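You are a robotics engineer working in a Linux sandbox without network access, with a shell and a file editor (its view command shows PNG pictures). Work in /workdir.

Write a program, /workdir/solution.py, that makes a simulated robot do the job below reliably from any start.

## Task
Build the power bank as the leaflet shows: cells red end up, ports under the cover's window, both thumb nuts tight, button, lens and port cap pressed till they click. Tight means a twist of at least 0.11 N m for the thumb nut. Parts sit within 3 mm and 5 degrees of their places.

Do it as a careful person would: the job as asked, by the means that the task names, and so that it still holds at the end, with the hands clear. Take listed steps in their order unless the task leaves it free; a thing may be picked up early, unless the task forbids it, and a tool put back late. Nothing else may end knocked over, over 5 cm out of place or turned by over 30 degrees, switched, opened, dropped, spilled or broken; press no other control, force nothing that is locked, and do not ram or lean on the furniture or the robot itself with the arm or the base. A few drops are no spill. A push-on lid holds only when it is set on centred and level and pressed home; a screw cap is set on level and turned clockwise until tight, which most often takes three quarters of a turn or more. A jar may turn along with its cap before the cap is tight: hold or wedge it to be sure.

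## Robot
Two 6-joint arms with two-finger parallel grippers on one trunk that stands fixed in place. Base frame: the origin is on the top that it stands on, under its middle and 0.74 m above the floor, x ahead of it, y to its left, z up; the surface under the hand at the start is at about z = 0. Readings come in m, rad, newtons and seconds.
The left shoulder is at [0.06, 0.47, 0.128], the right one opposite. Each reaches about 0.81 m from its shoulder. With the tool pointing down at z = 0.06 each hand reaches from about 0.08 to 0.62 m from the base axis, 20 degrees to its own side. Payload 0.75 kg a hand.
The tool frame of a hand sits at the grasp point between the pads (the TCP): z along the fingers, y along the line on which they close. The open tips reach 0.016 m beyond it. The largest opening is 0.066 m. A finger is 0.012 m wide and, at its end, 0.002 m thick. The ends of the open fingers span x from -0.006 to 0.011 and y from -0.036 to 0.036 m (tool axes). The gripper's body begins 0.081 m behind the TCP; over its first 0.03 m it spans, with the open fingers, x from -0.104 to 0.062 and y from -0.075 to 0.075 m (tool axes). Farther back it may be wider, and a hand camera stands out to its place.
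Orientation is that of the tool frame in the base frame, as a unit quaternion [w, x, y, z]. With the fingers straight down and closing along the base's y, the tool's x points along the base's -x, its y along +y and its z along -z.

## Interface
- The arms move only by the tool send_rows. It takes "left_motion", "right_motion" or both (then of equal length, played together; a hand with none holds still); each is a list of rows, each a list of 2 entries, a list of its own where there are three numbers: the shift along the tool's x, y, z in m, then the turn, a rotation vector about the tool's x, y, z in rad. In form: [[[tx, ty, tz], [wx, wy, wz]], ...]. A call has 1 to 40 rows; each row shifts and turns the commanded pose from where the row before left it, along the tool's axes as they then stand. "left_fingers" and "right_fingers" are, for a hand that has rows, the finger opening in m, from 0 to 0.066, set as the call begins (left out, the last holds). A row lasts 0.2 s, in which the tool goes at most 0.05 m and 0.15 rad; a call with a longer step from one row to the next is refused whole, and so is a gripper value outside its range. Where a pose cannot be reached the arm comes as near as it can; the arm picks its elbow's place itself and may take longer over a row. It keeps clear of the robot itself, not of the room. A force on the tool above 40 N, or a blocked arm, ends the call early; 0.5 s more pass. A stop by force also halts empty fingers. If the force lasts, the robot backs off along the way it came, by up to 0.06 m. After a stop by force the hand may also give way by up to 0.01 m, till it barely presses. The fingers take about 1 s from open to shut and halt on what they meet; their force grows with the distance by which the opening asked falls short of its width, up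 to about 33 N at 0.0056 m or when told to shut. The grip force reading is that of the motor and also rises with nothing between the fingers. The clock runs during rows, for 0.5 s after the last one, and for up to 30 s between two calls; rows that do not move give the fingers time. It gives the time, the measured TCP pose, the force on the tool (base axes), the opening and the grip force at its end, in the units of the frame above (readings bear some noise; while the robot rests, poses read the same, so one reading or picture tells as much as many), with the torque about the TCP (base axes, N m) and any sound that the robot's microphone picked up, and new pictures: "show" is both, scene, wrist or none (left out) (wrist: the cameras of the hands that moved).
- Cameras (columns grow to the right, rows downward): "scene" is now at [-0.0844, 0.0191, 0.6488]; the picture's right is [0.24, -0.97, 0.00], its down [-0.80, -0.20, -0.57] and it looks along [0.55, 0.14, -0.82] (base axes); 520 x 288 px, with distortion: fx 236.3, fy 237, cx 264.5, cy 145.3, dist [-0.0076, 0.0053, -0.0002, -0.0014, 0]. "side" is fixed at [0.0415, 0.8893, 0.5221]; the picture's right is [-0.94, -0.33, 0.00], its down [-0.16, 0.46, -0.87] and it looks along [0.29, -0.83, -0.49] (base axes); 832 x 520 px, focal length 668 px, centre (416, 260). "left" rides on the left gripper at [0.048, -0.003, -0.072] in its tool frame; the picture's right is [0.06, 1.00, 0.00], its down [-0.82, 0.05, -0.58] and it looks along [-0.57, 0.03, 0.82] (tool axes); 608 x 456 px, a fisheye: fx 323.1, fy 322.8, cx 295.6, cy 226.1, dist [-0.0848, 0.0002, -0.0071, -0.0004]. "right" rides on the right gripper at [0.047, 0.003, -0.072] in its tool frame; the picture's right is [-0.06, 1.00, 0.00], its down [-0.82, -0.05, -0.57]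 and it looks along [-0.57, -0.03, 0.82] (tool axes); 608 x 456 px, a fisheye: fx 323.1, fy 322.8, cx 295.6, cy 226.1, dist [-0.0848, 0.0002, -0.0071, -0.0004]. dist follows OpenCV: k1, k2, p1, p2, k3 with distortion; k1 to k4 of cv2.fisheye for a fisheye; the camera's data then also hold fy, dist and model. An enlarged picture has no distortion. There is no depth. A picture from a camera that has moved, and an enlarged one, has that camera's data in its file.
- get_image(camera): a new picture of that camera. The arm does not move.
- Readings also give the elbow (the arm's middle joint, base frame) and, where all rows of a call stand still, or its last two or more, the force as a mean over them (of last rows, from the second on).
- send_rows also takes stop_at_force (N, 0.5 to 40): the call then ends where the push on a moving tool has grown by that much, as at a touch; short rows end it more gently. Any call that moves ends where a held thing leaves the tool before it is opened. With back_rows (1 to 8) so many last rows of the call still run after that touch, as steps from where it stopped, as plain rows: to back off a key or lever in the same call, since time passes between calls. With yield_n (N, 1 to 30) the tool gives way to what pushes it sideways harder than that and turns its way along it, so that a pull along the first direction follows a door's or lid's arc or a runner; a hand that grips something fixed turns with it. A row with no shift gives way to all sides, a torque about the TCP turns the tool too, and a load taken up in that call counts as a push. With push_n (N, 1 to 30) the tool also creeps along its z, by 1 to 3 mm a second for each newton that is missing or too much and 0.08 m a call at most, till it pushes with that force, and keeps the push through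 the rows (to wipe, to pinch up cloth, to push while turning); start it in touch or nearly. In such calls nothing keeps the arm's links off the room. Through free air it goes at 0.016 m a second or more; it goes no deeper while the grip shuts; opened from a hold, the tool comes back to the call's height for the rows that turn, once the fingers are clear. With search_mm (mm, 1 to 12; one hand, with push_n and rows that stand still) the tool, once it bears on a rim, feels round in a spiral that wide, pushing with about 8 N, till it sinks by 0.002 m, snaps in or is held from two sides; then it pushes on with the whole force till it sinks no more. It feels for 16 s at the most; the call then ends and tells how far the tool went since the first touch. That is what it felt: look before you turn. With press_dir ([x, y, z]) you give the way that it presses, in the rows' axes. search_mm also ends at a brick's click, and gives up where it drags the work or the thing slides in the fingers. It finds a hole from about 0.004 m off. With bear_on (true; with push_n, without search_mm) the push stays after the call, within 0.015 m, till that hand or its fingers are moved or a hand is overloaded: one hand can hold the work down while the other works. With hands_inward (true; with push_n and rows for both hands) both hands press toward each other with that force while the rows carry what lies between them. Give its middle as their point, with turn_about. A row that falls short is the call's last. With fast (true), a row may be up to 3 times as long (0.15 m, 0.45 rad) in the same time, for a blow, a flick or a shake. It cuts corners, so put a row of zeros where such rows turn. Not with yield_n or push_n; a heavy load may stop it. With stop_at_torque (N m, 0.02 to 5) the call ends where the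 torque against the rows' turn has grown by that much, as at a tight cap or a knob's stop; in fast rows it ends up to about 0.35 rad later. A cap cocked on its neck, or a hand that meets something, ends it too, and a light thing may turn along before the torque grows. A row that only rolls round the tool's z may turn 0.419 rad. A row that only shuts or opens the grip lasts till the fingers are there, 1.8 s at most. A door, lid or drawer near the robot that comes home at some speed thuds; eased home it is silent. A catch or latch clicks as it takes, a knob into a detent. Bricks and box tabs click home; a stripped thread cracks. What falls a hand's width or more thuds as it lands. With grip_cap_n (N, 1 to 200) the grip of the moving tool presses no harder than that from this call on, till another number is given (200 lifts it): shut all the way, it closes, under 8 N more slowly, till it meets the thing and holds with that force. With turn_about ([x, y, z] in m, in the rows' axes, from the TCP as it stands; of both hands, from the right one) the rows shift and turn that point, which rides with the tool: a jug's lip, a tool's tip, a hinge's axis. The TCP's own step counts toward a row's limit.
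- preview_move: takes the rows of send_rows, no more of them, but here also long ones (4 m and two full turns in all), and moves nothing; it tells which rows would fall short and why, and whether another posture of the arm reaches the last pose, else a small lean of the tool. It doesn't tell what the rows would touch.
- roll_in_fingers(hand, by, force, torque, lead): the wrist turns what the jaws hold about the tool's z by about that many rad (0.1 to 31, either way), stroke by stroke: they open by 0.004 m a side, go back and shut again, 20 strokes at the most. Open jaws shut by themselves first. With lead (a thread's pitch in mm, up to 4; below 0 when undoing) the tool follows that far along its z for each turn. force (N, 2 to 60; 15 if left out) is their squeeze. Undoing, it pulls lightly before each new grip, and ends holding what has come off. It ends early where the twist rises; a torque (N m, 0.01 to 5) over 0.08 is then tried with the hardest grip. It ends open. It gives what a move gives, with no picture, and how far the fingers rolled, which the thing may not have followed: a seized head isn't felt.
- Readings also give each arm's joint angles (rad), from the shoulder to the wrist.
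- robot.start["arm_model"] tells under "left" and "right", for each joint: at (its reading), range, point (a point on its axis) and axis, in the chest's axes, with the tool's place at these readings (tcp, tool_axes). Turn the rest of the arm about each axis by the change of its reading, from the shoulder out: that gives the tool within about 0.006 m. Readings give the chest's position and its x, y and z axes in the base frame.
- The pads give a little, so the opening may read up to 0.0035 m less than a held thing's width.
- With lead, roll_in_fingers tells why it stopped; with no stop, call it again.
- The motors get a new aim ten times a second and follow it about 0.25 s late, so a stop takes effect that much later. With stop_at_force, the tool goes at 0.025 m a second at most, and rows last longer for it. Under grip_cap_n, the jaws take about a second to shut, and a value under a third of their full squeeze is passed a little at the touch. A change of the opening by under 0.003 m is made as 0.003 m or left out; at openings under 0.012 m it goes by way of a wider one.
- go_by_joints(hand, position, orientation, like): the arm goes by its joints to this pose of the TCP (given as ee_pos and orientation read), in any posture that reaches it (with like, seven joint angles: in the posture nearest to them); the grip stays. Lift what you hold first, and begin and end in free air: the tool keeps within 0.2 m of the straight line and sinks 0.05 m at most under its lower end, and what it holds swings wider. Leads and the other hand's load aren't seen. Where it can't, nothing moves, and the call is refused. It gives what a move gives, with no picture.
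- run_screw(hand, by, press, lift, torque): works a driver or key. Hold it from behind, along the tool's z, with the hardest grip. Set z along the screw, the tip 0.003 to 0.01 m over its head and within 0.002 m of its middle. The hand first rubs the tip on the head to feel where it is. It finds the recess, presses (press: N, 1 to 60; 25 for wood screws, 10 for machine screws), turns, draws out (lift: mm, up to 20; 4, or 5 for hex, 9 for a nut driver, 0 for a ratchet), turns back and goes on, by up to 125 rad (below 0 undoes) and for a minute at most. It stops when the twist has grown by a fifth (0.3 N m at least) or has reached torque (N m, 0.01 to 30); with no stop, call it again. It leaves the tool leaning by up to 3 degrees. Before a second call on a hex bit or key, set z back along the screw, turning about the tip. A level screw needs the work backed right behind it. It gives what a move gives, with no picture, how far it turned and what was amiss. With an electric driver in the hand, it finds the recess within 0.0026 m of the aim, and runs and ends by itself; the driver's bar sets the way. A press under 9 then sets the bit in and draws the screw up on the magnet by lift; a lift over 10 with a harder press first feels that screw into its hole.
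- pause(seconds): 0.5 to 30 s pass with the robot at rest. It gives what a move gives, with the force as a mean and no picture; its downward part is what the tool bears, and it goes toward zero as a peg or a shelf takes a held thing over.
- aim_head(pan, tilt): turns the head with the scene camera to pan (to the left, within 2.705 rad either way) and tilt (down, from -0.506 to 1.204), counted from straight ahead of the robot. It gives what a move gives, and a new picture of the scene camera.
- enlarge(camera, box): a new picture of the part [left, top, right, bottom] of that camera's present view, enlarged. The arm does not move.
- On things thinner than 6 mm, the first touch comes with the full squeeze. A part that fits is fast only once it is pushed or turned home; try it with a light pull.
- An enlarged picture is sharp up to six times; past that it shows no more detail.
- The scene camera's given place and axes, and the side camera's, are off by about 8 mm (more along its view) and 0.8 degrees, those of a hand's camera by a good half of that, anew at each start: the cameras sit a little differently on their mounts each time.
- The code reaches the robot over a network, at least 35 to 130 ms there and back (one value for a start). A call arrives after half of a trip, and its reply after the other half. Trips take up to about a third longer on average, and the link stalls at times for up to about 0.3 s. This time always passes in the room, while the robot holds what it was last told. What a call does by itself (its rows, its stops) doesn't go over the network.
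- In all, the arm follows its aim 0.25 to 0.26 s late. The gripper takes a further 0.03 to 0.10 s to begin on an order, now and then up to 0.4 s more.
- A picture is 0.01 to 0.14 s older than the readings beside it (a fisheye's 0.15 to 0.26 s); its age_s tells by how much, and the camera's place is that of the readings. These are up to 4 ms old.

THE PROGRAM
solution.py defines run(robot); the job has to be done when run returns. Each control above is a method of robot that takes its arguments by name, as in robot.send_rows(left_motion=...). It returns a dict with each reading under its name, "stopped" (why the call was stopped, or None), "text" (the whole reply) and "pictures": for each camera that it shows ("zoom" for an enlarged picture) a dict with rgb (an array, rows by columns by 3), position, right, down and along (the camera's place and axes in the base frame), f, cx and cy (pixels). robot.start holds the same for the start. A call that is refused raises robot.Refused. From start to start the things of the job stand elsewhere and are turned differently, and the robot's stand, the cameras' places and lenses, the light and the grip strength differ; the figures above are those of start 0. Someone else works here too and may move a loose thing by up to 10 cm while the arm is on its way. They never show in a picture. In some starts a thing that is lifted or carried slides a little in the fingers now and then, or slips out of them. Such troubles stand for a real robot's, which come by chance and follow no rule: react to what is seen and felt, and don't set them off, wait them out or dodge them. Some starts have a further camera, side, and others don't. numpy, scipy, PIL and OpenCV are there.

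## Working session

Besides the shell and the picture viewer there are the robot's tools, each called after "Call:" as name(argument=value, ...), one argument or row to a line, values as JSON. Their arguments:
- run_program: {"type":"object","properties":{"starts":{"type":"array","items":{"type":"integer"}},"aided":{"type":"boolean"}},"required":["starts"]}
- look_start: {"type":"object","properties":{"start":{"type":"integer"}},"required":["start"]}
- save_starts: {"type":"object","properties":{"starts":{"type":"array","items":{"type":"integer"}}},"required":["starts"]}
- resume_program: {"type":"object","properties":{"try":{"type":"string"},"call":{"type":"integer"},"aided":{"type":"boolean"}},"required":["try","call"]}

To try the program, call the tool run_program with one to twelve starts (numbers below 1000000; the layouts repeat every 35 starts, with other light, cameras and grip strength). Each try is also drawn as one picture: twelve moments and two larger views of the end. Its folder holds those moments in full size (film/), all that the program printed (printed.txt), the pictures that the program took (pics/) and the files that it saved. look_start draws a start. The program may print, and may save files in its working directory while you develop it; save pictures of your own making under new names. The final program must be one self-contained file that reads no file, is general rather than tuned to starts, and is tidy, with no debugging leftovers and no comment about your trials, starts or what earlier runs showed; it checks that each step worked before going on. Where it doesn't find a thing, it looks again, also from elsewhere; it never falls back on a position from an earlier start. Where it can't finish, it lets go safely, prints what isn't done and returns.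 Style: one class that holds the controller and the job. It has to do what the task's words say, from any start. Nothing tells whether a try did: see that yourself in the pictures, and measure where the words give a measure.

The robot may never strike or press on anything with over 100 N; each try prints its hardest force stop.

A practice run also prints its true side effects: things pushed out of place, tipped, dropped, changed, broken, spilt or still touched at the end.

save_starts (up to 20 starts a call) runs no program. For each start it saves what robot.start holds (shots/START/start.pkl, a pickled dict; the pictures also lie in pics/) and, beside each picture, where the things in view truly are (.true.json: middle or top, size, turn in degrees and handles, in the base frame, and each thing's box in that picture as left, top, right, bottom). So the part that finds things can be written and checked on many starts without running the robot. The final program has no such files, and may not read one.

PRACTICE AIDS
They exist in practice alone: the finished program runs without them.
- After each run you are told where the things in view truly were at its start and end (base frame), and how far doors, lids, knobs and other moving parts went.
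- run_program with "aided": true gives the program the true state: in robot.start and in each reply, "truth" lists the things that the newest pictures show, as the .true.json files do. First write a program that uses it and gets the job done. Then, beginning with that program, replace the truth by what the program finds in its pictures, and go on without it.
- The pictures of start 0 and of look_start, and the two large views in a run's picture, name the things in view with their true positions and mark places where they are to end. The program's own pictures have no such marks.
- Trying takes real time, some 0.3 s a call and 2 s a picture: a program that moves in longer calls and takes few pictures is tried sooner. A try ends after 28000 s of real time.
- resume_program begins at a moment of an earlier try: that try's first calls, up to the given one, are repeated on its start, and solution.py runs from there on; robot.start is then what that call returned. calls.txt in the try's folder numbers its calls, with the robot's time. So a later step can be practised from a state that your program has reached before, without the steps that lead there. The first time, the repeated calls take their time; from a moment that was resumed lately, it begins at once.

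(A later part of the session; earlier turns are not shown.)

```bash
cd /workdir; cat src/c_ctl.py src/d_find.py
```

```text
# ---------------------------------------------------------------- the job

# An arm's calibration: joint offsets, the place and turn of its foot, those of its camera's mount.
CALIBRATION_SPREAD = np.r_[[0.008] * 3, [0.04] * 3, [0.012, 0.012, 0.005], [0.008, 0.008, 0.015], [0.004] * 3, [0.008] * 3]
VIEW_NOISE = np.r_[[0.13 * MM] * 3, [0.0005] * 3]
TRAVEL = 0.19                                     # a tool height above everything on the mat
# Tool poses that show each hand camera the mat: the place, then yaw, lean and tip in degrees.
CALIBRATION_POSES = {
    "left": (((0.31, 0.14, 0.21), 0, -12, 0), ((0.29, 0.15, 0.19), -45, 0, 0), ((0.308, 0.17, 0.17), -90, 0, 0),
             ((0.29, 0.20, 0.18), -90, 25, 0), ((0.30, 0.06, 0.17), -90, 5, 0), ((0.308, 0.10, 0.18), -90, -25, 0),
             ((0.22, 0.14, 0.18), -90, 0, 25), ((0.37, 0.16, 0.18), -90, 0, -25), ((0.30, 0.28, 0.18), -90, -8, 0),
             ((0.308, 0.18, 0.18), 60, -8, 0), ((0.33, 0.27, 0.21), 0, -15, 0)),
    "right": (((0.30, -0.05, 0.20), 0, -12, 0), ((0.26, -0.07, 0.17), 45, 0, 0), ((0.26, -0.11, 0.16), 90, 15, 0),
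              ((0.26, -0.03, 0.16), 90, -15, 0), ((0.32, -0.06, 0.16), 90, 0, 22), ((0.19, -0.05, 0.16), 70, 0, -22),
              ((0.22, -0.05, 0.14), 10, 10, 0))}
# Rounds of looks over the table: the arm, the tool's place, its yaw and its leans.
SWEEPS = ([("left", (0.32, y, 0.2), 0, (-24, -4, 16)) for y in (0.48, 0.29, 0.09)] + [("right", (0.32, -0.12, 0.2), 0, (-24, -4, 16))],
          [("left", (x, y, 0.21), -90, (-20, 15)) for x, y in ((0.39, 0.2), (0.39, 0.45), (0.22, 0.5), (0.19, 0.25), (0.27, 0.05))]
          + [("right", (x, -0.12, 0.2), 90, (-20, 15)) for x in (0.2, 0.38)])
PARK = (0.33, 0.42, 0.24)                         # from the robot's base, to the arm's own side
SEEK = np.array([(0, 0), (0, 0), (1, 0), (-1, 0), (0, 1), (0, -1)]) * 1.2 * MM      # offsets for a part that does not go in
SHAKE = np.outer((11, -9, 7, -5, 3, 0), (0, 0, 0, 1, 1, 1)) / 1000                 # leaves the wrist amid its friction
ROOMY = 1 * MM                                    # the rating of a grip that is good enough
GAPE, RELEASE = 5 * MM, 3 * MM                    # how far each finger stands off a part before and after a grip


class Unfinished(Exception):
    """A step that could not be done."""


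class Mishap(Exception):
    """Something went wrong that another try can put right."""


class PowerBankBuilder:
    """Calibrates the arms, then fetches and fits the parts in the leaflet's order."""

    def __init__(self, robot):
        self.robot = robot
        self.left, self.right = self.arms = [
            SimpleNamespace(name=name, side=side, foot=np.eye(4), mount=None, calibration=np.zeros(18), sightings=[],
                            q=None, aim=None, way=np.zeros(6), trim=np.zeros((2, 6)), adrift=False, rested=True,
                            width=OPEN, force=np.zeros(3), plan=None, held=None, grip_width=0.0)
            for name, side in (("left", 1), ("right", -1))]
        self.parts, self.fitted, self.base = [], [], frame(BASE)
        self.read(robot.start)
        for arm in self.arms:
            arm.mount = inverse(forward(arm.side, arm.q)) @ given_pose(self.picture(arm.name))
            self.lose_aim(arm)

    # ---- readings and moves

    def read(self, reply):
        """Takes in a reply. The joint angles are refined by the finer reading of the tool's pose."""
        for arm in self.arms:
            q = np.delete(reply[arm.name + "_joint angles"], 2)
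            told = frame(reply[arm.name + "_ee_pos"])
            told[:3, :3] = Rotation.from_quat(np.roll(reply[arm.name + "_orientation"], -1)).as_matrix()
            pose, slope = slopes(lambda joints: forward(arm.side, joints), q)
            weighted = slope.T * np.r_[[1e8] * 3, [1e6] * 3]
            arm.q = q + np.linalg.solve(weighted @ slope + 2e6 * np.eye(6), weighted @ gap(pose, told))
            arm.width = reply[arm.name + "_grip_width"]
            arm.force = np.array(reply[arm.name + "_ft_force"])
        return reply

    def tool(self, arm, q=None, calibration=None):
        """The tool's true pose on the mat."""
        c = arm.calibration if calibration is None else calibration
        return frame(c[6:9], c[9:12]) @ arm.foot @ forward(arm.side, (arm.q if q is None else q) + c[:6])

    def mount(self, arm, calibration=None):
        c = arm.calibration if calibration is None else calibration
        return frame(c[12:15], c[15:]) @ arm.mount

    def joints(self, arm, pose):
        """The joint readings at which the tool truly has this pose."""
        c = arm.calibration
        return joints_for(arm.side, inverse(frame(c[6:9], c[9:12]) @ arm.foot) @ pose) - c[:6]

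    def reaches(self, arm, pose):
        q = self.joints(arm, pose)
        from_trunk = np.linalg.norm(carried(inverse(arm.foot) @ pose, [(0, 0, -HAND), (-0.1, 0, -0.1), (0.06, 0, -0.1)])[:, :2], axis=1)
        return bool(np.all(q > JOINT_LOW) and np.all(q < JOINT_HIGH) and q[2] + arm.calibration[2] > 0.4 and from_trunk.min() > 0.105)

    def send(self, arm, aims, fingers=None, **options):
        """Runs the arm through these joint aims, one row each."""
        rows, pose = [], forward(arm.side, arm.aim)
        for aim in aims:
            target = forward(arm.side, aim)
            change = step(pose, target)
            count = int(max(np.linalg.norm(change[:3]) / 0.048, np.linalg.norm(change[3:]) / 0.145)) + 1
            stops = [between(pose, target, part / count) for part in range(count + 1)]
            rows += [step(a, b).reshape(2, 3).tolist() for a, b in zip(stops, stops[1:])]
            pose, arm.aim = target, aim
        if fingers is not None:
            options[arm.name + "_fingers"] = float(np.clip(fingers, 0, OPEN))
        arm.rested = False
        for first in range(0, len(rows), 40):
            reply = self.read(self.robot.send_rows(**{arm.name + "_motion": rows[first:first + 40]}, **options))
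            if reply["stopped"] or "out of reach" in reply["text"]:
                self.lose_aim(arm)
                break
        if arm.held is not None and arm.width < 0.5 * arm.grip_width:
            arm.held = None
            raise Mishap("it slipped out of the fingers")
        return reply

    def lose_aim(self, arm):
        """After a move that the robot steered itself, its aim is known only to be near the tool."""
        arm.aim, arm.way, arm.adrift = arm.q.copy(), np.zeros(6), True

    def lag(self, arm, q):
        return friction_lag(arm.side, q, arm.way) + arm.trim[0] + arm.way * arm.trim[1]

    def follow(self, arm, path, free=True, **options):
        """Runs the arm through these joint angles, aiming ahead of them by what friction holds back."""
        aims, last = [], arm.q
        for q in path:
            moved = np.abs(q - last) > 0.0015
            arm.way = np.where(moved, np.sign(q - last), arm.way)
            last = np.where(moved, q, last)
            aims.append(q + self.lag(arm, q))
        moved = np.abs(path[-1] - arm.q) > 0.01
        reply = self.send(arm, aims, **options)
        if free and not arm.adrift and not reply["stopped"]:
            arm.trim += np.array([np.ones(6), arm.way]) * moved * np.clip(path[-1] - arm.q, -0.006, 0.006) * 0.15
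        return reply

    def move(self, arm, *poses, pace=0.04, **options):
        """Moves the tool in straight lines through the poses, by pace a row, and eases into the last."""
        path, start = [], self.tool(arm)
        for pose in poses:
            change = gap(start, pose)
            swing = np.abs(self.joints(arm, pose) - self.joints(arm, start)).max()
            count = int(max(np.linalg.norm(change[:3]) / pace, max(swing, np.linalg.norm(change[3:])) / 0.13)) + 1
            parts = np.arange(1, count + 1) / count
            if pose is poses[-1] and np.linalg.norm(change[:3]) / count > 0.012:
                parts = np.r_[parts[:-1], 1 - 0.3 / count, 1]
            path += [self.joints(arm, self.blend(arm, start, pose, part)) for part in parts]
            start = pose
        return self.follow(arm, path, **options)

    def blend(self, arm, start, end, part):
        """A pose on the way; the wrist turns the way round that its joints allow."""
        first, last = self.joints(arm, start), self.joints(arm, end)
        if np.abs(last - first)[3:].max() < 0.5:
            return between(start, end, part)
        pose = self.tool(arm, first + part * (last - first))
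        pose[:3, 3] = start[:3, 3] + part * (end[:3, 3] - start[:3, 3])
        return self.within_reach(arm, pose)

    def anchor(self, arm):
        """In free air, makes the robot's aim a known one again."""
        aim = arm.q + self.lag(arm, arm.q)
        pose = forward(arm.side, aim)
        try:
            self.read(self.robot.go_by_joints(
                hand=arm.name, position=pose[:3, 3].tolist(), like=np.insert(arm.q, 2, 0).tolist(),
                orientation=np.roll(Rotation.from_matrix(pose[:3, :3]).as_quat(), 1).tolist()))
            arm.aim, arm.adrift = aim, False
        except self.robot.Refused:
            pass

    # ---- pictures

    def picture(self, camera, box=None):
        if box is None:
            return self.robot.get_image(camera=camera)["pictures"][camera]
        return self.robot.enlarge(camera=camera, box=[int(side) for side in box])["pictures"]["zoom"]

    def look(self, arm, box=None):
        """A view of the hand's camera once the arm is at rest, with the fingers masked out."""
        if not arm.rested:
            self.read(self.robot.pause(seconds=0.5))
            arm.rested = True
        mount = self.mount(arm)
        holding = arm.held is not None
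        fingers = [carried(inverse(mount), corners) for corners in finger_points(arm.width + holding * 1.5 * MM)]
        view = make_view(self.picture(arm.name, box), self.tool(arm) @ mount, fingers)
        view.any_step = 0.5 * holding
        return view

    def close_look(self, arm, wide, points):
        """An enlarged view of the points."""
        spots = pixels(wide, points)
        size = np.array(wide.clear.shape[::-1])
        side = np.clip(np.ptp(spots, axis=0).max() + 24, 104, size[1])
        corner = np.clip((spots.min(0) + spots.max(0) - side) / 2, 0, size - side)
        view = self.look(arm, np.r_[corner, corner + side])
        view.centre += 0.5 * view.focal / wide.focal
        return view

    # ---- calibration

    def find_mat(self):
        """Places the mat roughly from the head camera, by its blue and its orange plate."""
        picture = self.picture("scene")
        view, grain, low = make_view(picture, given_pose(picture)), 4 * MM, np.array([-0.05, -0.6])
        colours, shown = mosaic([view], grid(low, (0.75, 0.9), grain, MAT_TOP))
        red, green, blue = np.moveaxis(colours / (colours.sum(2, keepdims=True) + 30), 2, 0)
        evidence = np.where(blue - np.maximum(green, red + 0.06) > 0.04, 1.0, -0.6 * (colours.sum(2) > 170)) * shown
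        size = np.round((MAT_HIGH - MAT_LOW) / grain).astype(int)
        best = (0, None)
        for yaw in np.arange(-20, 21, 2) * DEG:
            template = np.zeros(size + 50, np.float32)
            corners = carried(frame(turn=(0, 0, yaw)), [(x, y, 0) for x, y in ((1, 1), (1, -1), (-1, -1), (-1, 1))]
                              * np.r_[size / 2, 0])[:, :2] + (size + 49) / 2
            cv2.fillConvexPoly(template, np.round(corners[:, ::-1]).astype(np.int32), 1)
            score = cv2.matchTemplate(evidence.astype(np.float32), template, cv2.TM_CCORR) / template.sum()
            if score.max() > best[0]:
                middle = low + (np.array(np.unravel_index(score.argmax(), score.shape)) + (size + 49) / 2) * grain
                best = score.max(), frame((*middle, 0), (0, 0, yaw)) @ frame((*(MAT_LOW + MAT_HIGH) / -2, 0))
        if best[0] < 0.15:
            return False
        guesses = [fit([view], mat_edges, pose, (0.02, 0.02, 0.001, 0.002, 0.002, 0.05), 8 * MM)
                   for pose in scan(view, mat_edges, [best[1]], 0.03)]
        mat = max(guesses, key=lambda guess: guess.share).pose
        for arm in self.arms:
            arm.foot = inverse(frame((*mat[:2, 3], 0), (0, 0, yaw_of(mat))))
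        return True

    def solve_calibration(self, arm):
        """Fits the arm's calibration to all its sightings of the mat and gives its covariance."""
        for _ in range(2):
            information = np.diag(CALIBRATION_SPREAD ** -2)
            pull = -information @ arm.calibration
            for q, camera, weight in arm.sightings:
                pose, slope = slopes(lambda c: self.tool(arm, q, c) @ self.mount(arm, c), arm.calibration)
                miss = gap(pose, camera)
                weight = weight / (1 + miss @ weight @ miss / 30) if len(arm.sightings) > 3 else weight
                information += slope.T @ weight @ slope
                pull += slope.T @ weight @ miss
            arm.calibration = arm.calibration + np.linalg.solve(information, pull)
        return np.linalg.inv(information)

    def sight_mat(self, arm, covariance):
        """Measures the camera's pose against the mat and adds it to the arm's sightings, if the fit is good."""
        view = self.look(arm)
        slope = slopes(lambda c: self.tool(arm, None, c) @ self.mount(arm, c), arm.calibration)[1]
        spread = np.sqrt(np.diag(slope @ covariance @ slope.T)) + VIEW_NOISE
        doubt = 2 * (spread[:3].max() + 0.25 * spread[3:].max())
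        pivot = frame((*view.pose[:2, 3], 0))
        model = lambda eye: placed(inverse(pivot), mat_edges(eye + pivot[:3, 3]))
        starts = [pivot]
        if doubt > 5 * MM:
            turns = [pivot @ frame(turn=(0, 0, yaw)) for yaw in np.array((0, -1.2, 1.2)) * spread[5]]
            starts = scan(view, model, turns, min(doubt, 0.045), 6)
        found = max((fit([view], model, start, (0.02,) * 3 + (0.06,) * 3, min(doubt + 2 * MM, 7 * MM)) for start in starts),
                    key=lambda guess: guess.share * guess.count, default=None)
        if found is None or found.share < 0.5:
            return False
        camera = pivot @ inverse(found.pose) @ view.pose
        lever = np.eye(6)
        lever[:3, 3:] = np.cross(camera[:3, 3] - pivot[:3, 3], np.eye(3))
        scatter = lever @ np.linalg.inv(found.information + np.eye(6)) @ lever.T + np.diag(VIEW_NOISE ** 2)
        arm.sightings.append((arm.q, camera, np.linalg.inv(scatter)))
        return True

    def within_reach(self, arm, pose):
        """The pose, drawn toward the shoulder as far as needed."""
        toward = carried(arm.foot, SHOULDER * (1, arm.side, 1))[:2] - pose[:2, 3]
        for part in np.arange(0, 0.5, 0.01):
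            if self.reaches(arm, shifted(pose, *(toward * part))):
                break
        return shifted(pose, *(toward * part))

    def park(self, arm):
        pose = arm.foot @ tool_pose(np.multiply(PARK, (1, arm.side, 1)), 0)
        if np.linalg.norm(gap(self.tool(arm), pose)[:2]) > 0.05:
            self.hop(arm, pose)

    def column(self, arm, pose, height):
        """Poses that rise from a pose to a height, as straight up as the arm's reach allows."""
        rise = height - pose[2, 3]
        count = int(rise / 0.05) + 1 if rise > 0.01 else 0
        poses = [self.within_reach(arm, shifted(pose, z=rise * (index + 1) / count)) for index in range(count)]
        return poses[-1:] if count and np.allclose(poses[-1][:2, 3], pose[:2, 3]) else poses

    def hop(self, arm, pose, height=TRAVEL, **options):
        """Goes to a pose by way of a safe height."""
        if arm.adrift:
            self.move(arm, *self.column(arm, self.tool(arm), height) or [self.tool(arm)])
            self.anchor(arm)
        return self.move(arm, *self.column(arm, self.tool(arm), height), *self.column(arm, pose, height)[::-1], pose, **options)

    def travel(self, arm, pose, height=TRAVEL, **options):
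        """The same, with the other arm out of the way."""
        self.park(self.left if arm is self.right else self.right)
        return self.hop(arm, pose, height, **options)

    def calibrate(self, arm):
        """Shows the camera the mat from all sides."""
        covariance = np.diag(CALIBRATION_SPREAD ** 2)
        for place, *angles in CALIBRATION_POSES[arm.name] * 2:
            if len(arm.sightings) == len(CALIBRATION_POSES[arm.name]):
                break
            self.travel(arm, self.within_reach(arm, tool_pose(place, *np.radians(angles))), height=0.14)
            if self.sight_mat(arm, covariance):
                covariance = self.solve_calibration(arm)
        if len(arm.sightings) < 5:
            raise Unfinished(f"the {arm.name} hand's camera does not find the mat")

    # ---- finding the parts

    def obstacles(self, near=None, without=()):
        """Points on all that stands on the table, or on what is near a pose."""
        points = np.vstack([FIXTURES] + [carried(arm.foot, ARM_FOOT + SHOULDER * (1, arm.side, 0)) for arm in self.arms]
                           + [carried(part.pose, part.kind.skin) for part in self.parts + self.fitted
                              if not any(part is other for other in without)])
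        return points if near is None else points[np.linalg.norm(points[:, :2] - near[:2, 3], axis=1) < 0.16]

    def missing(self, kind):
        """How many parts of a kind are still to be found."""
        return sum(stage.kind is kind for stage in STAGES) - sum(part.kind is kind for part in self.parts + self.fitted)

    def sweep(self, looks):
        views = []
        for name, place, yaw, leans in looks:
            arm = getattr(self, name)
            for lean in leans:
                self.travel(arm, self.within_reach(arm, tool_pose(place, yaw * DEG, lean * DEG)), fingers=OPEN)
                views.append(self.look(arm))
        return views

    def survey(self, sweeps):
        """Finds the loose parts afresh. What is found is masked out before smaller things are sought."""
        views = [view for looks in sweeps for view in self.sweep(looks)]
        floor = grid((0.08, -0.28), (0.53, 0.61), 1.5 * MM)
        floor[..., 2] = floor_under(floor)
        conceal(views, carried(self.base, skin(rectangle(0.03, 0.062), 0, 0)))
        for part in self.fitted:
            conceal(views, carried(part.pose, part.kind.skin))
        known, self.parts = [part for part in self.parts if part.sure], []
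        for kind, rests, hue, closely in SOUGHT:
            for pose in candidates(views, kind, rests, hue, floor, self.missing(kind)):
                if self.missing(kind) and not any(same_place(part, kind, pose, 0.01) for part in self.parts):
                    if closely:
                        part = next((part for part in known if part.kind is kind and same_place(part, kind, pose, 0.003)), None)
                        part = part or self.examine(kind, pose)
                    else:
                        part = loose_part(kind, fit(views, kind.edges, pose, (0.003, 0.003, 0.004, 0.02, 0.02, 0.05), 2.5 * MM))
                    if part and self.missing(part.kind):
                        self.parts.append(part)
                        conceal(views, carried(part.pose, part.kind.skin))
        self.note("survey", "; ".join("%s %.0f %.0f %.0f y%.0f t%.0f" % (p.kind.name, *1000 * middle_of(p.kind, p.pose), yaw_of(p.pose) / DEG, tilt_of(p.pose) / DEG) for p in self.parts))

    def viewpoints(self, middle, headings):
        """Rated poses of either hand that show its camera a place, with nothing in between."""
        points = self.obstacles(frame(middle))
        others = points[np.linalg.norm(points - middle, axis=1) > 0.016]
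        others = others[others[:, 2] > middle[2] + 0.008]
        for arm in self.arms:
            for heading in headings:
                for distance in (0.18, 0.24):
                    pose = tool_pose((0, 0, 0), heading, -4 * DEG)
                    sight = (pose @ arm.mount)[:3, :3] @ (0, 0.12, 1)
                    pose[:3, 3] = middle - distance * sight - (pose @ arm.mount)[:3, 3]
                    room = self.room(arm, pose, OPEN, 0, points)
                    clear = np.linalg.norm(np.cross(others - middle, sight), axis=1).min(initial=0.014)
                    if room > 2 * MM:
                        yield SimpleNamespace(arm=arm, pose=pose, heading=heading, rating=room + clear - 0.02 * distance)

    def examine(self, kind, pose):
        """Looks at a small or fallen part closely from two sides, and gives it as it truly lies, if it is there."""
        middle, views = middle_of(kind, pose), []
        first = np.arctan2(pose[1, 2], pose[0, 2])
        options = list(self.viewpoints(middle, first + np.arange(0, 2 * np.pi, np.pi / 4)))
        pairs = [(a, b) for a in options for b in options if a.arm is b.arm and 1 < (a.heading - b.heading) % (2 * np.pi) < 2.5]
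        for option in max(pairs, key=lambda pair: pair[0].rating + pair[1].rating + 0.002 * abs(np.cos(pair[0].heading - first)), default=()):
            self.travel(option.arm, option.pose, fingers=OPEN)
            views.append(self.close_look(option.arm, self.look(option.arm), middle + (kind.half[1] + kind.height / 2) * np.r_[np.eye(3), -np.eye(3)]))
        return identify(views, kind, pose, self.note) if views else None
```

```bash
cd /workdir; cat src/e_plan.py
```

```text
    # ---- planning the grips

    def room(self, arm, pose, width, gape, obstacles):
        """Rates a pose of the hand by the room that it has, and by how easy it is for the arm."""
        if pose[2, 2] > -0.4 or not self.reaches(arm, pose) or not self.reaches(arm, shifted(pose, z=0.04)):
            return -1.0
        widest = min(width + 2 * gape, OPEN)
        corners = carried(pose, np.vstack([*finger_points(widest), HAND_CORNERS]))
        q = self.joints(arm, pose) + arm.calibration[:6]
        room = min(3 * (corners[:, 2] - floor_under(corners)).min(), before_leaflet(corners).min(), 0.03 * (q[2] - 0.7))
        room = hand_distance(carried(inverse(pose), obstacles), width, widest).min(initial=room)
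        strain = 0.3 * abs(q[5]) + abs(q[3]) + 3 * max(0.7 - q[4], 0) + 3 * min(np.arccos(-pose[2, 2]), 0.5)
        return min(room, 0.004 + 0.1 * min(room, 0.012)) - 0.0005 * strain

    def best_turn(self, arm, kind, pose, grip, gape, obstacles):
        """Of the poses that look like this one, that in which the grip has most room, and its rating."""
        level = [each for each in pose @ kind.alike if abs(each[2, 0]) < 0.12 or not kind.round]
        return max(((self.room(arm, each @ grip, kind.width, gape, obstacles), each) for each in level),
                   key=lambda entry: entry[0], default=(-1.0, pose))

    def endings(self, part, arms, grips, goals):
        """For each arm and grip, the best of the rated goals at which to let the part go."""
        goals = [(worth, pose, self.obstacles(pose, [part])) for worth, pose in sorted(goals, key=lambda goal: -goal[0])]
        endings = []
        for arm in arms:
            for grip in grips:
                ending = SimpleNamespace(arm=arm, part=part, grip=grip.pose, cost=grip.cost, rating=-0.02, end=None, stage=None)
                for worth, pose, obstacles in goals:
                    if worth > ending.rating:
                        room, end = self.best_turn(arm, part.kind, pose, grip.pose, RELEASE, obstacles)
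                        room -= 1.2 * MM * (floor_under(pose[:3, 3]) == 0)
                        if min(room, worth) > ending.rating:
                            ending.rating, ending.end = min(room, worth), end
                endings.append(ending)
        return [ending for ending in endings if ending.end is not None]

    def best_plan(self, part, pose, endings, without=()):
        """The best of the endings for a part that is taken up at this pose."""
        obstacles, best = self.obstacles(pose, [part, *without]), SimpleNamespace(rating=-1.0)
        for ending in sorted(endings, key=lambda ending: -ending.rating):
            if ending.rating + 0.6 * MM - ending.cost > best.rating:
                room, start = self.best_turn(ending.arm, part.kind, pose, ending.grip, GAPE, obstacles)
                rating = min(room, ending.rating) + 0.1 * max(room, ending.rating) - ending.cost
                if rating > best.rating:
                    best = SimpleNamespace(**{**vars(ending), "rating": rating, "start": start})
        return best

    def free_spots(self, part):
        """Places where a part can stand well clear of all else, the mat's first."""
        places = grid((0.13, -0.11), (0.45, 0.56), 0.01).reshape(-1, 3)
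        places[:, 2] = floor_under(places)
        clear = KDTree(np.vstack([self.obstacles(), LETTERING])[:, :2]).query(places[:, :2])[0]
        size = np.linalg.norm(part.kind.half) if not part.kind.round else max(part.kind.half[0], part.kind.height / 2)
        clear[np.all(np.abs(places - BASE)[:, :2] < (0.04, 0.072), axis=1)] = 0
        spots = []
        for index in np.argsort(-np.minimum(clear - size, 0.04) - 3 * places[:, 2] + 0.02 * np.linalg.norm(places - BASE, axis=1)):
            if clear[index] > size + 6 * MM and all(np.linalg.norm(places[index] - spot) > 0.055 for spot in spots):
                spots.append(places[index])
        return spots[:22]

    def seatings(self, part, stage):
        """The endings at a stage's seat. The best one counts as roomy, since no other seat will do."""
        grips = [SCREWING] if part.kind is NUT else part.kind.grips
        endings = self.endings(part, [self.left], grips, [(1.0, shifted(self.base @ stage.seat, z=stage.drop))])
        bonus = max([4 * MM - max(ending.rating for ending in endings), 0]) if endings else 0
        for ending in endings:
            ending.stage, ending.rating = stage, ending.rating + bonus
        return endings

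    def routes(self, part, stage):
        """Gives the endings of ever longer ways to the seat: straight there, by way of a free spot where the part
        is stood up, and by way of one more spot where it can be taken better."""
        kind, upright = part.kind, tilt_of(part.pose) < 20 * DEG
        endings = self.seatings(part, stage)
        yield endings
        spots = self.free_spots(part)
        if upright:
            stands = [resting(kind, yaw) for yaw in range(0, 360 // len(kind.alike), 30)]
            goals = [(self.best_plan(part, shifted(stand, *spot), endings).rating, shifted(stand, *spot)) for spot in spots for stand in stands]
            yield self.endings(part, self.arms, kind.grips, goals)
            return
        worths = [self.best_plan(part, shifted(resting(kind, 0), *spot), endings).rating for spot in spots]
        stands = standing(kind) if kind is CELL else toppled(kind, 14)
        goals = [(worth, shifted(stand, *spot)) for worth, spot in zip(worths, spots) for stand in stands]
        endings = self.endings(part, self.arms, turning_grips(kind, (30, 40, 50, 58)), goals)
        yield endings
        lying = [shifted(rest, *spot) for spot in spots for rest in toppled(kind)]
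        endings = sorted(endings, key=lambda ending: -ending.rating)[:12]
        goals = [(self.best_plan(part, pose, endings).rating, pose) for pose in lying]
        yield self.endings(part, self.arms, turning_grips(kind, (60, 75, 90, 105, 135)), goals)

    def plan(self, stage):
        """The next move toward a stage: of a part of its kind, or of one that is in the way."""
        parts = [part for part in self.parts if part.kind is stage.kind]
        best = SimpleNamespace(rating=-1.0)
        for level in zip_longest(*(self.routes(part, stage) for part in parts), fillvalue=[]):
            plans = [self.best_plan(part, part.pose, endings) for part, endings in zip(parts, level)]
            self.note("  level", [round(1000 * plan.rating, 1) for plan in plans])
            best = max([best] + plans, key=lambda plan: plan.rating)
            if best.rating > ROOMY:
                return best
        clearing = self.clearing(parts[0])
        if clearing.rating > max(best.rating, 0):
            return clearing
        if best.rating < -3 * MM:
            raise Mishap("there is no room for the fingers")
        return best

    def clearing(self, part):
        """A move that takes away the neighbour which is most in the way of a part."""
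        grips = part.kind.grips if tilt_of(part.pose) < 20 * DEG else turning_grips(part.kind, (90,))
        anywhere = [SimpleNamespace(arm=arm, grip=grip.pose, cost=grip.cost, rating=0.01) for arm in self.arms for grip in grips]
        near = [other for other in self.parts if other is not part and same_place(other, part.kind, part.pose, 0.13)]
        gains = [self.best_plan(part, part.pose, anywhere, [other]).rating for other in near]
        if max(gains, default=-1) < self.best_plan(part, part.pose, anywhere).rating + 0.3 * MM:
            return SimpleNamespace(rating=-1.0)
        other = near[np.argmax(gains)]
        routes = list(self.routes(other, next(stage for stage in STAGES if stage.kind is other.kind)))
        return self.best_plan(other, other.pose, routes[-1])
```

```bash
cd /workdir; cat src/f_hand.py
```

```text
    # ---- fine moves

    def line_up(self, arm, pose, point, above=0.0, length=0.0, tolerance=0.55 * MM):
        """Stops the tool so that the shoulder alone, in lowering it by above, brings its point onto that of the pose.

        The heavy joints stick and slip, so the wrist takes out what they miss. Length is how far
        from the point a turn about the vertical matters.
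        """
        goal = self.joints(arm, pose)
        slope = slopes(lambda q: self.tool(arm, q) @ frame(point), goal)[1]
        slope *= np.array([1, 1, 1, 0.02, 0.02, length + 0.005])[:, None]
        lift = np.eye(6)[1] * above / slope[2, 1]
        self.follow(arm, [(arm.q + goal + lift) / 2] + [goal + lift] * 2)
        change = np.zeros(6)
        for attempt in range(8):
            self.nudge(arm, change, shake=True)
            off = arm.q - goal
            off[1] -= slope[2] @ off / slope[2, 1]
            miss = np.linalg.norm((slope @ off)[[0, 1, 5]])
            height = slope[2] @ (arm.q - goal) - above
            self.note("line", attempt, 1000 * (slope @ off)[[0, 1, 5]], round(1000 * height, 1))
            if miss < tolerance * (1 + 0.1 * attempt) and abs(height) < max(MM, min(0.4 * above, 4 * MM)):
                return
            change, fine = np.zeros(6), [1, 3, 4, 5][:3 + (length > 0)]
            change[fine] = np.linalg.lstsq(slope[:, fine], slope @ (goal + lift - arm.q), rcond=None)[0]
            tilt = np.linalg.norm(slope[3:5] @ (goal + lift - arm.q - change)) / 0.02
            change[1] *= abs(height) > max(0.7 * MM, min(0.3 * above, 3 * MM))
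            if tilt > 0.018 + 0.004 * attempt:
                change = goal + lift - arm.q

    def nudge(self, arm, change, rows=2, shake=False, **options):
        """Turns some joints a little and lets the others rest."""
        heavy, wrist = np.array([0, 1, 1, 0, 0, 0], bool), SHAKE[0] > 0
        turned = (np.abs(change) > 0.0007) | wrist
        start, before = arm.q, self.lag(arm, arm.q)
        arm.way = np.where(turned, np.sign(change), arm.way * ~heavy) * ~wrist
        aim = self.lag(arm, start) + np.where(heavy, start, arm.aim - before)
        offsets = SHAKE if shake else np.zeros((rows + 1, 6))
        reply = self.send(arm, [aim + change * turned * min((row + 1) / rows, 1) + offset for row, offset in enumerate(offsets)], **options)
        self.note("   nudge", 1000 * change, 1000 * (arm.q - start))
        return reply

    def lower(self, arm, depth, **options):
        """Lowers the tool by the shoulder alone."""
        slope = slopes(lambda q: self.tool(arm, q), arm.q)[1]
        return self.nudge(arm, -np.eye(6)[1] * depth / slope[2, 1], 2 + int(depth / (4 * MM)), **options)

    def lift(self, arm, height, pace=0.008):
        self.move(arm, self.within_reach(arm, shifted(self.tool(arm), z=height)), pace=pace, free=False)

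    def fingers(self, arm, opening, **options):
        return self.send(arm, [arm.aim], opening, **options)

    # ---- taking and leaving

    def pick(self, plan):
        """Measures the part once more, takes it and lifts it."""
        arm, part, kind = plan.arm, plan.part, plan.part.kind
        arm.plan, part.sure = plan, False
        self.travel(arm, shifted(plan.start @ plan.grip, z=0.03), fingers=kind.width + 2 * GAPE)
        wide, spread = self.look(arm), (0.004, 0.004, 0.0003, 0.004, 0.004, 0.08)
        rough = fit([wide], kind.edges, plan.start, spread, 3 * MM)
        view = self.close_look(arm, wide, carried(rough.pose, kind.skin))
        found = fit([view], kind.edges, rough.pose, spread, 1 * MM)
        self.note("measure", kind.name, 1000 * gap(plan.start, found.pose), round(rough.share, 2), round(found.share, 2))
        self.fits.append((self.robot.n, kind.name, found.pose, view.pose))
        if found.share < 0.45:
            raise Mishap("it is no longer where it was seen")
        plan.start = part.pose = found.pose
        pose = part.pose @ plan.grip
        self.line_up(arm, pose, PAD, 0.018, tolerance=1 * MM)
        self.lower(arm, self.tool(arm)[2, 3] - pose[2, 3])
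        self.note("at grip", 1000 * step(pose, self.tool(arm)))
        reply = self.fingers(arm, 0, grip_cap_n=kind.squeeze if kind.squeeze < 33 else 200)
        self.note("shut", arm.width, reply[arm.name + "_grasp_force"], 1000 * step(pose, self.tool(arm)))
        if not kind.width - 4 * MM < arm.width < kind.width + 2 * MM:
            raise Mishap("the fingers did not close on it")
        off = carried(inverse(self.tool(arm)) @ pose, PAD) - PAD
        arm.held, arm.grip_width = shifted(inverse(plan.grip), off[0], 0, off[2]), arm.width
        self.lift(arm, 0.025)

    def measure_held(self, arm, wide):
        """Measures how the part lies in the fingers, in which it may have slid or swung."""
        kind, tool = arm.plan.part.kind, self.tool(arm)
        pose, spread = tool @ arm.held, (0.001, 0.001, 0.001, 0.02, 0.02, 0.02)
        view = self.close_look(arm, wide, np.vstack([carried(shifted(pose, z=slide), kind.skin) for slide in (0, -0.008)]))
        found = fit([view], kind.edges, pose, spread, 1.5 * MM)
        slides = np.array([(0, 0, -3), (0, 0, -6), (0, 0, -9), (3, 0, -2), (-3, 0, -2), (0, 3, -2), (0, -3, -2), (0, 0, 3)]) * MM
        swings = [tool @ frame(PAD, (0, angle * DEG, 0)) @ frame(-PAD) @ arm.held for angle in (-4, 4, -9, 9, -15, 15, -22, 22)]
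        for start in [shifted(pose, *slide) for slide in slides] + swings:
            other = fit([view], kind.edges, start, spread, 2 * MM)
            if other.share > found.share + 0.06:
                found = other
        self.note("held", kind.name, 1000 * gap(pose, found.pose), round(found.share, 2), "from plan", 1000 * step(inverse(arm.plan.grip), inverse(tool) @ found.pose))
        self.fits.append((self.robot.n, kind.name, found.pose, view.pose))
        if found.share > 0.45:
            arm.held = inverse(tool) @ found.pose
        return found.share > 0.45

    def safe_height(self, arm):
        """The tool's height at which the held part passes over the rods."""
        lowest = carried(self.tool(arm) @ arm.held, arm.plan.part.kind.skin)[:, 2].min()
        return max(ROD_TOP + 0.025 + self.tool(arm)[2, 3] - lowest, 0.17 + 0.05 * (self.tool(arm)[2, 2] > -0.9))

    def set_down(self, arm, place):
        """Leaves the held part at a place on the table."""
        self.travel(arm, shifted(place @ inverse(arm.held), z=0.025), self.safe_height(arm))
        self.measure_held(arm, self.look(arm))
        pose = place @ inverse(arm.held)
        self.line_up(arm, pose, arm.held[:3, 3], 0.016, tolerance=1.2 * MM)
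        self.lower(arm, self.tool(arm)[2, 3] - pose[2, 3] + 0.5 * MM)
        self.note("set", 1000 * gap(place, self.tool(arm) @ arm.held), arm.force)
        self.release(arm)

    def release(self, arm):
        part = arm.plan.part
        part.pose, arm.held = settled(part.kind, self.tool(arm) @ arm.held), None
        self.fingers(arm, part.kind.width + 2 * RELEASE)
        self.lift(arm, 0.03, 0.012)
        arm.plan = None

    # ---- fitting

    def measure_guide(self, arm, guide, wide):
        """The base's pose as the guide shows it; the stack has some play."""
        edges = placed(self.base, guide(carried(inverse(self.base), wide.pose[:3, 3])))
        view = self.close_look(arm, wide, edges[:, :3])
        conceal([view], carried(self.tool(arm) @ arm.held, arm.plan.part.kind.skin * 1.05))
        found = fit([view], guide, self.base, (0.001, 0.001, 0.0001, 1e-4, 1e-4, 0.01), 2 * MM)
        self.note("guide", 1000 * step(self.base, found.pose), round(found.share, 2), found.count)
        self.fits.append((self.robot.n, [s.guide for s in STAGES].index(guide), found.pose, view.pose))
        return found.pose if found.share > 0.6 and found.count > 15 else self.base

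    def off_seat(self, arm, seat):
        """How far the held part is to the side of a seat, and how far above it."""
        off = gap(seat, self.tool(arm) @ arm.held)
        return np.hypot(*off[:2]), off[2]

    def overlook(self, arm, stage, seat):
        """The tool's pose over a seat from which the camera sees the guide beside the held part."""
        pose = shifted(seat, z=stage.entry + max(0.02, stage.crowd + 0.012)) @ inverse(arm.held)
        return shifted(pose, *(-pose[:2, 0] * stage.kind.half[0] * (stage.kind is SPACER or stage.kind is NUT)))

    def aim_at(self, arm, stage, seat, aside):
        """Measures the held part and its guide, lines them up, and gives the seat's measured pose."""
        kind, wide = stage.kind, self.look(arm)
        if not self.measure_held(arm, wide):
            raise Mishap("it has shifted in the fingers")
        if stage.guide:
            seat = self.measure_guide(arm, stage.guide, wide) @ inverse(self.base) @ seat
        mouth, point = shifted(seat, *aside, stage.entry) @ inverse(arm.held), arm.held[:3, 3]
        if stage.crowd:
            self.line_up(arm, shifted(mouth, z=stage.crowd), point, 0.006, tolerance=1 * MM)
        self.line_up(arm, mouth, point, 0.005, kind.half[1] * (not kind.round))
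        return seat

    def insert(self, arm, stage, planned):
        """Lowers the held part onto its seat."""
        depth = min(stage.entry, 0.007)
        self.travel(arm, self.overlook(arm, stage, planned), self.safe_height(arm))
        for aside in SEEK:
            seat = self.aim_at(arm, stage, planned, aside)
            mouth, end = shifted(seat, z=stage.entry), shifted(seat, z=stage.drop)
            self.lower(arm, self.off_seat(arm, mouth)[1] + depth)
            self.note("in", 1000 * gap(mouth, self.tool(arm) @ arm.held), arm.force)
            side, height = self.off_seat(arm, mouth)
            if side < 3 * MM and height < -0.5 * depth:
                self.move(arm, end @ inverse(arm.held), pace=0.006, free=False)
                self.note("down", 1000 * gap(end, self.tool(arm) @ arm.held), arm.force, arm.width)
                side, height = self.off_seat(arm, end)
                if side < 3 * MM and height < 3 * MM:
                    return
            self.note("JAM")
            self.lift(arm, 0.01 + stage.crowd - self.off_seat(arm, mouth)[1])
            self.move(arm, self.overlook(arm, stage, planned))
        raise Mishap("it does not go in")

    def inspect(self, stage, seat):
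        """Looks at the stack from above, measures its rods, and gives the fit of the part that was put on."""
        arm, kind = self.left, stage.kind
        self.travel(arm, tool_pose(BASE + (-0.005, 0, 0.16), 0, 24 * DEG), height=0.16, fingers=OPEN)
        wide = self.look(arm)
        view = self.close_look(arm, wide, carried(self.base, skin(rectangle(0.03, 0.06), 0.04, 0.11, 0.05)))
        view.any_step = 0.5
        rods = fit([view], rod_edges, self.base, (0.001, 0.001, 0.0001, 1e-4, 1e-4, 0.015), 2.5 * MM)
        self.note("rods", 1000 * step(frame(BASE), rods.pose), round(rods.share, 2))
        if rods.share > 0.7:
            self.base = rods.pose
        view.any_step = 0.0
        found = fit([view], kind.edges, seat, (0.001, 0.001, 0.002, 0.01, 0.01, 0.02), 2 * MM)
        self.note("inspect", kind.name, 1000 * gap(seat, found.pose), round(found.share, 2))
        self.fits.append((self.robot.n, kind.name, found.pose, view.pose))
        return found

    # ---- the job

    def carry_out(self, plan):
        """Makes one planned move and tells whether it fitted the part."""
        arm, part, stage = plan.arm, plan.part, plan.stage
        self.note("PLAN", arm.name, part.kind.name, "fit" if stage else "shift", round(plan.rating * 1000, 1), "alpha %.0f" % (180 - tilt_of(plan.grip) / DEG), 1000 * plan.start[:3, 3], 1000 * plan.end[:3, 3], "tilts %.0f %.0f" % (180 - tilt_of(plan.start @ plan.grip) / DEG, 180 - tilt_of(plan.end @ plan.grip) / DEG))
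        upright = tilt_of(part.pose) < 20 * DEG
        self.pick(plan)
        if stage is None:
            self.set_down(arm, plan.end)
            if not upright:
                self.parts = [other for other in self.parts if other is not part]
                self.parts += filter(None, [self.examine(part.kind, part.pose)])
            return False
        seat = shifted(plan.end, z=-stage.drop)
        self.insert(arm, stage, seat)
        self.release(arm)
        self.inspect(stage, seat)
        part.pose = seat
        self.parts = [other for other in self.parts if other is not part]
        self.fitted.append(part)
        return True

    def let_go(self):
        """Puts back what a hand still holds, and lifts the hand clear."""
        for arm in self.arms:
            try:
                if arm.held is not None:
                    self.set_down(arm, arm.plan.start)
            except Mishap:
                pass
            if arm.plan:
                self.fingers(arm, arm.plan.part.kind.width + 2 * GAPE)
                self.lift(arm, 0.03)
                arm.plan = None

    def complete(self, stage):
        mishaps = []
        for _ in range(12):
            try:
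                if not any(part.kind is stage.kind for part in self.parts):
                    raise Mishap("it is not to be seen")
                if self.carry_out(self.plan(stage)):
                    return
            except Mishap as mishap:
                self.note("MISHAP", mishap)
                mishaps.append(mishap)
                self.let_go()
                if len(mishaps) == 5:
                    break
                self.survey(SWEEPS[:len(mishaps)])
        raise Unfinished(f"{stage.kind.name}: {mishaps[-1] if mishaps else 'the hand cannot take it'}")

    def prepare(self):
        for pan, tilt in ((0.25, 0.96), (0.5, 0.9), (0.0, 0.9)):
            self.read(self.robot.aim_head(pan=pan, tilt=tilt))
            if self.find_mat():
                break
            for arm in self.arms:
                self.park(arm)
        else:
            raise Unfinished("the kit's mat is not to be seen")
        for arm in self.arms[::-1]:
            self.calibrate(arm)
        self.survey(SWEEPS[:1])
```

View /workdir/start0/pics/000_scene.png

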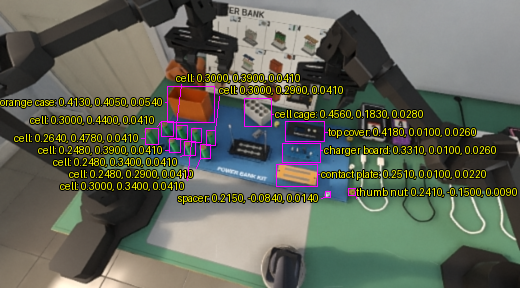

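```bash
cd /workdir; ls runs/031_start0 runs/031_start0/film; cat dev/lg.sh; cat dev/fv.py; grep -v nudge runs/031_start0/log.txt | tail -50 | cut -c1-200; ls tmp | head -50
```

```text
runs/031_start0:
calls.txt
dev.pkl
film
film.png
log.txt
pics
printed.txt
solution.py

runs/031_start0/film:
00_853s.png
01_898s.png
02_898s.png
03_945s.png
04_945s.png
05_997s.png
06_997s.png
07_1051s.png
08_1051s.png
09_1107s.png
10_1107s.png
11_1142s.png
#!/bin/bash
grep -v nudge /workdir/runs/$1/log.txt | cut -c1-${2:-150} | awk '/ line /{l=$0;next}{if(l)print l;l="";print}'
from off import *
# fv.py RUN cols width [w] n...  : overlays of recorded fits
r=Run(sys.argv[1]);ims=[];F={f[0]:f for f in r.fits};ns=[int(a) for a in sys.argv[4:]] or sorted(F)
for n in ns:
    v=r.view(n,False);f=F.get(n) or F.get(n+1)
    im=draw(v,KINDS[f[1]].edges if f[1] in KINDS else STAGES[f[1]].guide,f[2],mask=True) if f else draw(v);cv2.putText(im,str(n),(3,32),0,1.1,(0,255,255),2);ims.append(im)
mont(ims,'/workdir/tmp/a.jpg',int(sys.argv[2]),int(sys.argv[3]))
665 line 1 [ 0.89 -0.58  0.01] -0.4
666 line 2 [-0.43  0.95 -0.  ] -0.4
667 line 3 [-0.12  0.98  0.01] -0.4
668 line 4 [ 0.03 -0.01  0.03] -0.4
669 low (0, 0.8) [ 0.13  0.46 10.7 ] [-3.5  4.   1.3]
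670 low (0, 0.8) [0.24 0.18 9.38] [-3.4  2.6  2.9]
671 low (0, 0.8) [0.21 0.2  9.06] [-4.6  3.8  6. ]
672 low (0, 0.8) [0.25 0.25 7.23] [-2.   1.1  3.6]
675 line 0 [ 0.68 -1.54 -0.  ] -1.1
676 line 1 [-0.52 -1.04 -0.01] -1.1
677 line 2 [-0.17 -0.32 -0.04] -0.1
678 low (0, -0.8) [ 0.38 -1.11 11.49] [-0.6  0.6  5.2]
679 low (0, -0.8) [ 0.34 -0.73 10.35] [-5.3  5.5  4.1]
680 low (0, -0.8) [ 0.36 -0.62 10.05] [-3.6  4.5  6.3]
681 low (0, -0.8) [ 0.32 -0.42  9.84] [-4.1  4.2  6.5]
682 low (0, -0.8) [ 0.37 -0.47  9.69] [-4.   4.   6.7]
685 line 0 [ 3.16 -0.7  -0.  ] -2.2
686 line 1 [-0.55  0.55  0.  ] -0.3
687 line 2 [-0.1   0.85  0.02] -0.1
688 line 3 [-0.02 -1.35  0.04] 0.0
689 line 4 [0.02 0.59 0.02] -0.1
690 low (0, 0) [ 0.15  0.34 10.75] [-2.8  3.1  2.2]
691 low (0, 0) [0.46 0.23 7.24] [-3.6  3.1  0.6]
693 roll -2.70 tcp [ 0.33  0.21 25.65] [-2.3  2.4 -0.5] [-0.09, 0.07, 0.08] lag -7.4 0.0171 8.8
697 nut [ 1.03 -0.15  6.11] 0.92
698 roll 2.70 tcp [ 1.21 -0.53 25.07] [-2.7  4.2 -1.4] [-0.27, -0.26, -0.03] lag 13.6 0.0262 0.0
700 roll 0.00 tcp [ 0.21  0.98 24.8 ] [-4.6  5.8  0.5] [-0.24, -0.06, 0.08] lag -0.2 0.0171 7.0
701 roll -2.70 tcp [ 0.8   0.02 24.69] [-1.7  1.6  0.7] [0.27, 0.24, 0.05] lag -2.6 0.0171 7.2
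705 nut [0.82 0.07 5.65] 0.9
706 roll 2.70 tcp [ 1.13 -0.51 24.03] [ 0.7 -1.   2.5] [0.14, 0.25, 0.01] lag 15.0 0.0258 0.1
708 roll 0.00 tcp [ 0.43  0.94 23.89] [-4.6  5.6  0.3] [-0.12, -0.08, 0.09] lag 0.0 0.0175 8.9
709 roll -2.70 tcp [ 0.92  0.09 23.71] [-0.8  1.5 -0.5] [0.16, 0.09, 0.04] lag -3.5 0.0171 7.7
713 nut [ 0.99 -0.17  4.58] 0.95
714 roll 2.70 tcp [ 1.06 -0.18 23.45] [ 2.8 -1.2  2.1] [0.03, 0.2, -0.04] lag 14.2 0.0262 0.1
716 roll 0.00 tcp [ 0.46  0.46 23.06] [0.6 0.5 0.8] [-0.16, -0.09, 0.06] lag -0.3 0.0175 8.4
717 roll -2.70 tcp [ 0.72  0.   22.96] [-4.7  2.5  0.1] [-0.03, -0.11, 0.02] lag -2.6 0.0175 8.5
721 nut [ 0.6  -0.09  4.32] 0.88
722 roll 2.70 tcp [ 1.14 -0.52 23.31] [-0.2  1.2 -0.6] [-0.14, -0.03, 0.02] lag 13.7 0.0262 0.0
724 roll 0.00 tcp [ 0.65  0.87 23.02] [-7.4  5.2  0.4] [-0.19, -0.29, 0.01] lag 0.3 0.0175 8.2
725 roll -2.70 tcp [ 0.82 -0.1  22.79] [-3.8  2.2  0.4] [-0.03, -0.17, 0.0] lag -0.5 0.0175 8.3
729 nut [ 0.84 -0.19  4.5 ] 0.8
730 roll 2.70 tcp [ 0.76 -0.59 23.22] [ 2.3 -4.1  1.9] [0.24, 0.18, -0.04] lag 13.7 0.0262 0.0
732 roll 0.00 tcp [ 0.64  0.7  23.11] [-2.5  3.6  0.2] [-0.15, -0.27, 0.03] lag -3.1 0.0171 5.7
733 roll -2.70 tcp [ 0.8  -0.23 22.73] [-0.4  1.7  0. ] [0.04, -0.03, 0.06] lag -5.4 0.0171 5.6
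737 nut [ 0.65 -0.41  3.8 ] 0.85
738 roll 2.70 tcp [ 0.88 -0.39 22.99] [ 0.  -0.1 -1. ] [-0.13, -0.02, 0.0] lag 11.4 0.0262 0.2
740 roll 0.00 tcp [ 0.93  0.79 22.72] [-5.8  5.3 -0.1] [-0.15, -0.31, 0.03] lag -1.7 0.0171 7.6
741 roll -2.70 tcp [ 0.67 -0.25 22.46] [-3.2  2.6  0. ] [-0.01, -0.11, 0.02] lag -3.3 0.0171 8.3
745 nut [ 0.77 -0.24  3.27] 0.83
746 roll 2.70 tcp [ 1.38 -0.48 23.05] [ 2.  -2.5  1.9] [0.3, 0.21, -0.05] lag 13.8 0.0258 0.1
a.jpg
a.png
b.jpg
b.png
c.png
groups.pkl
groups2.pkl
groups2k.pkl
m.py
m0.png
m1.png
old_hand.py
p0.txt
p1.txt
```

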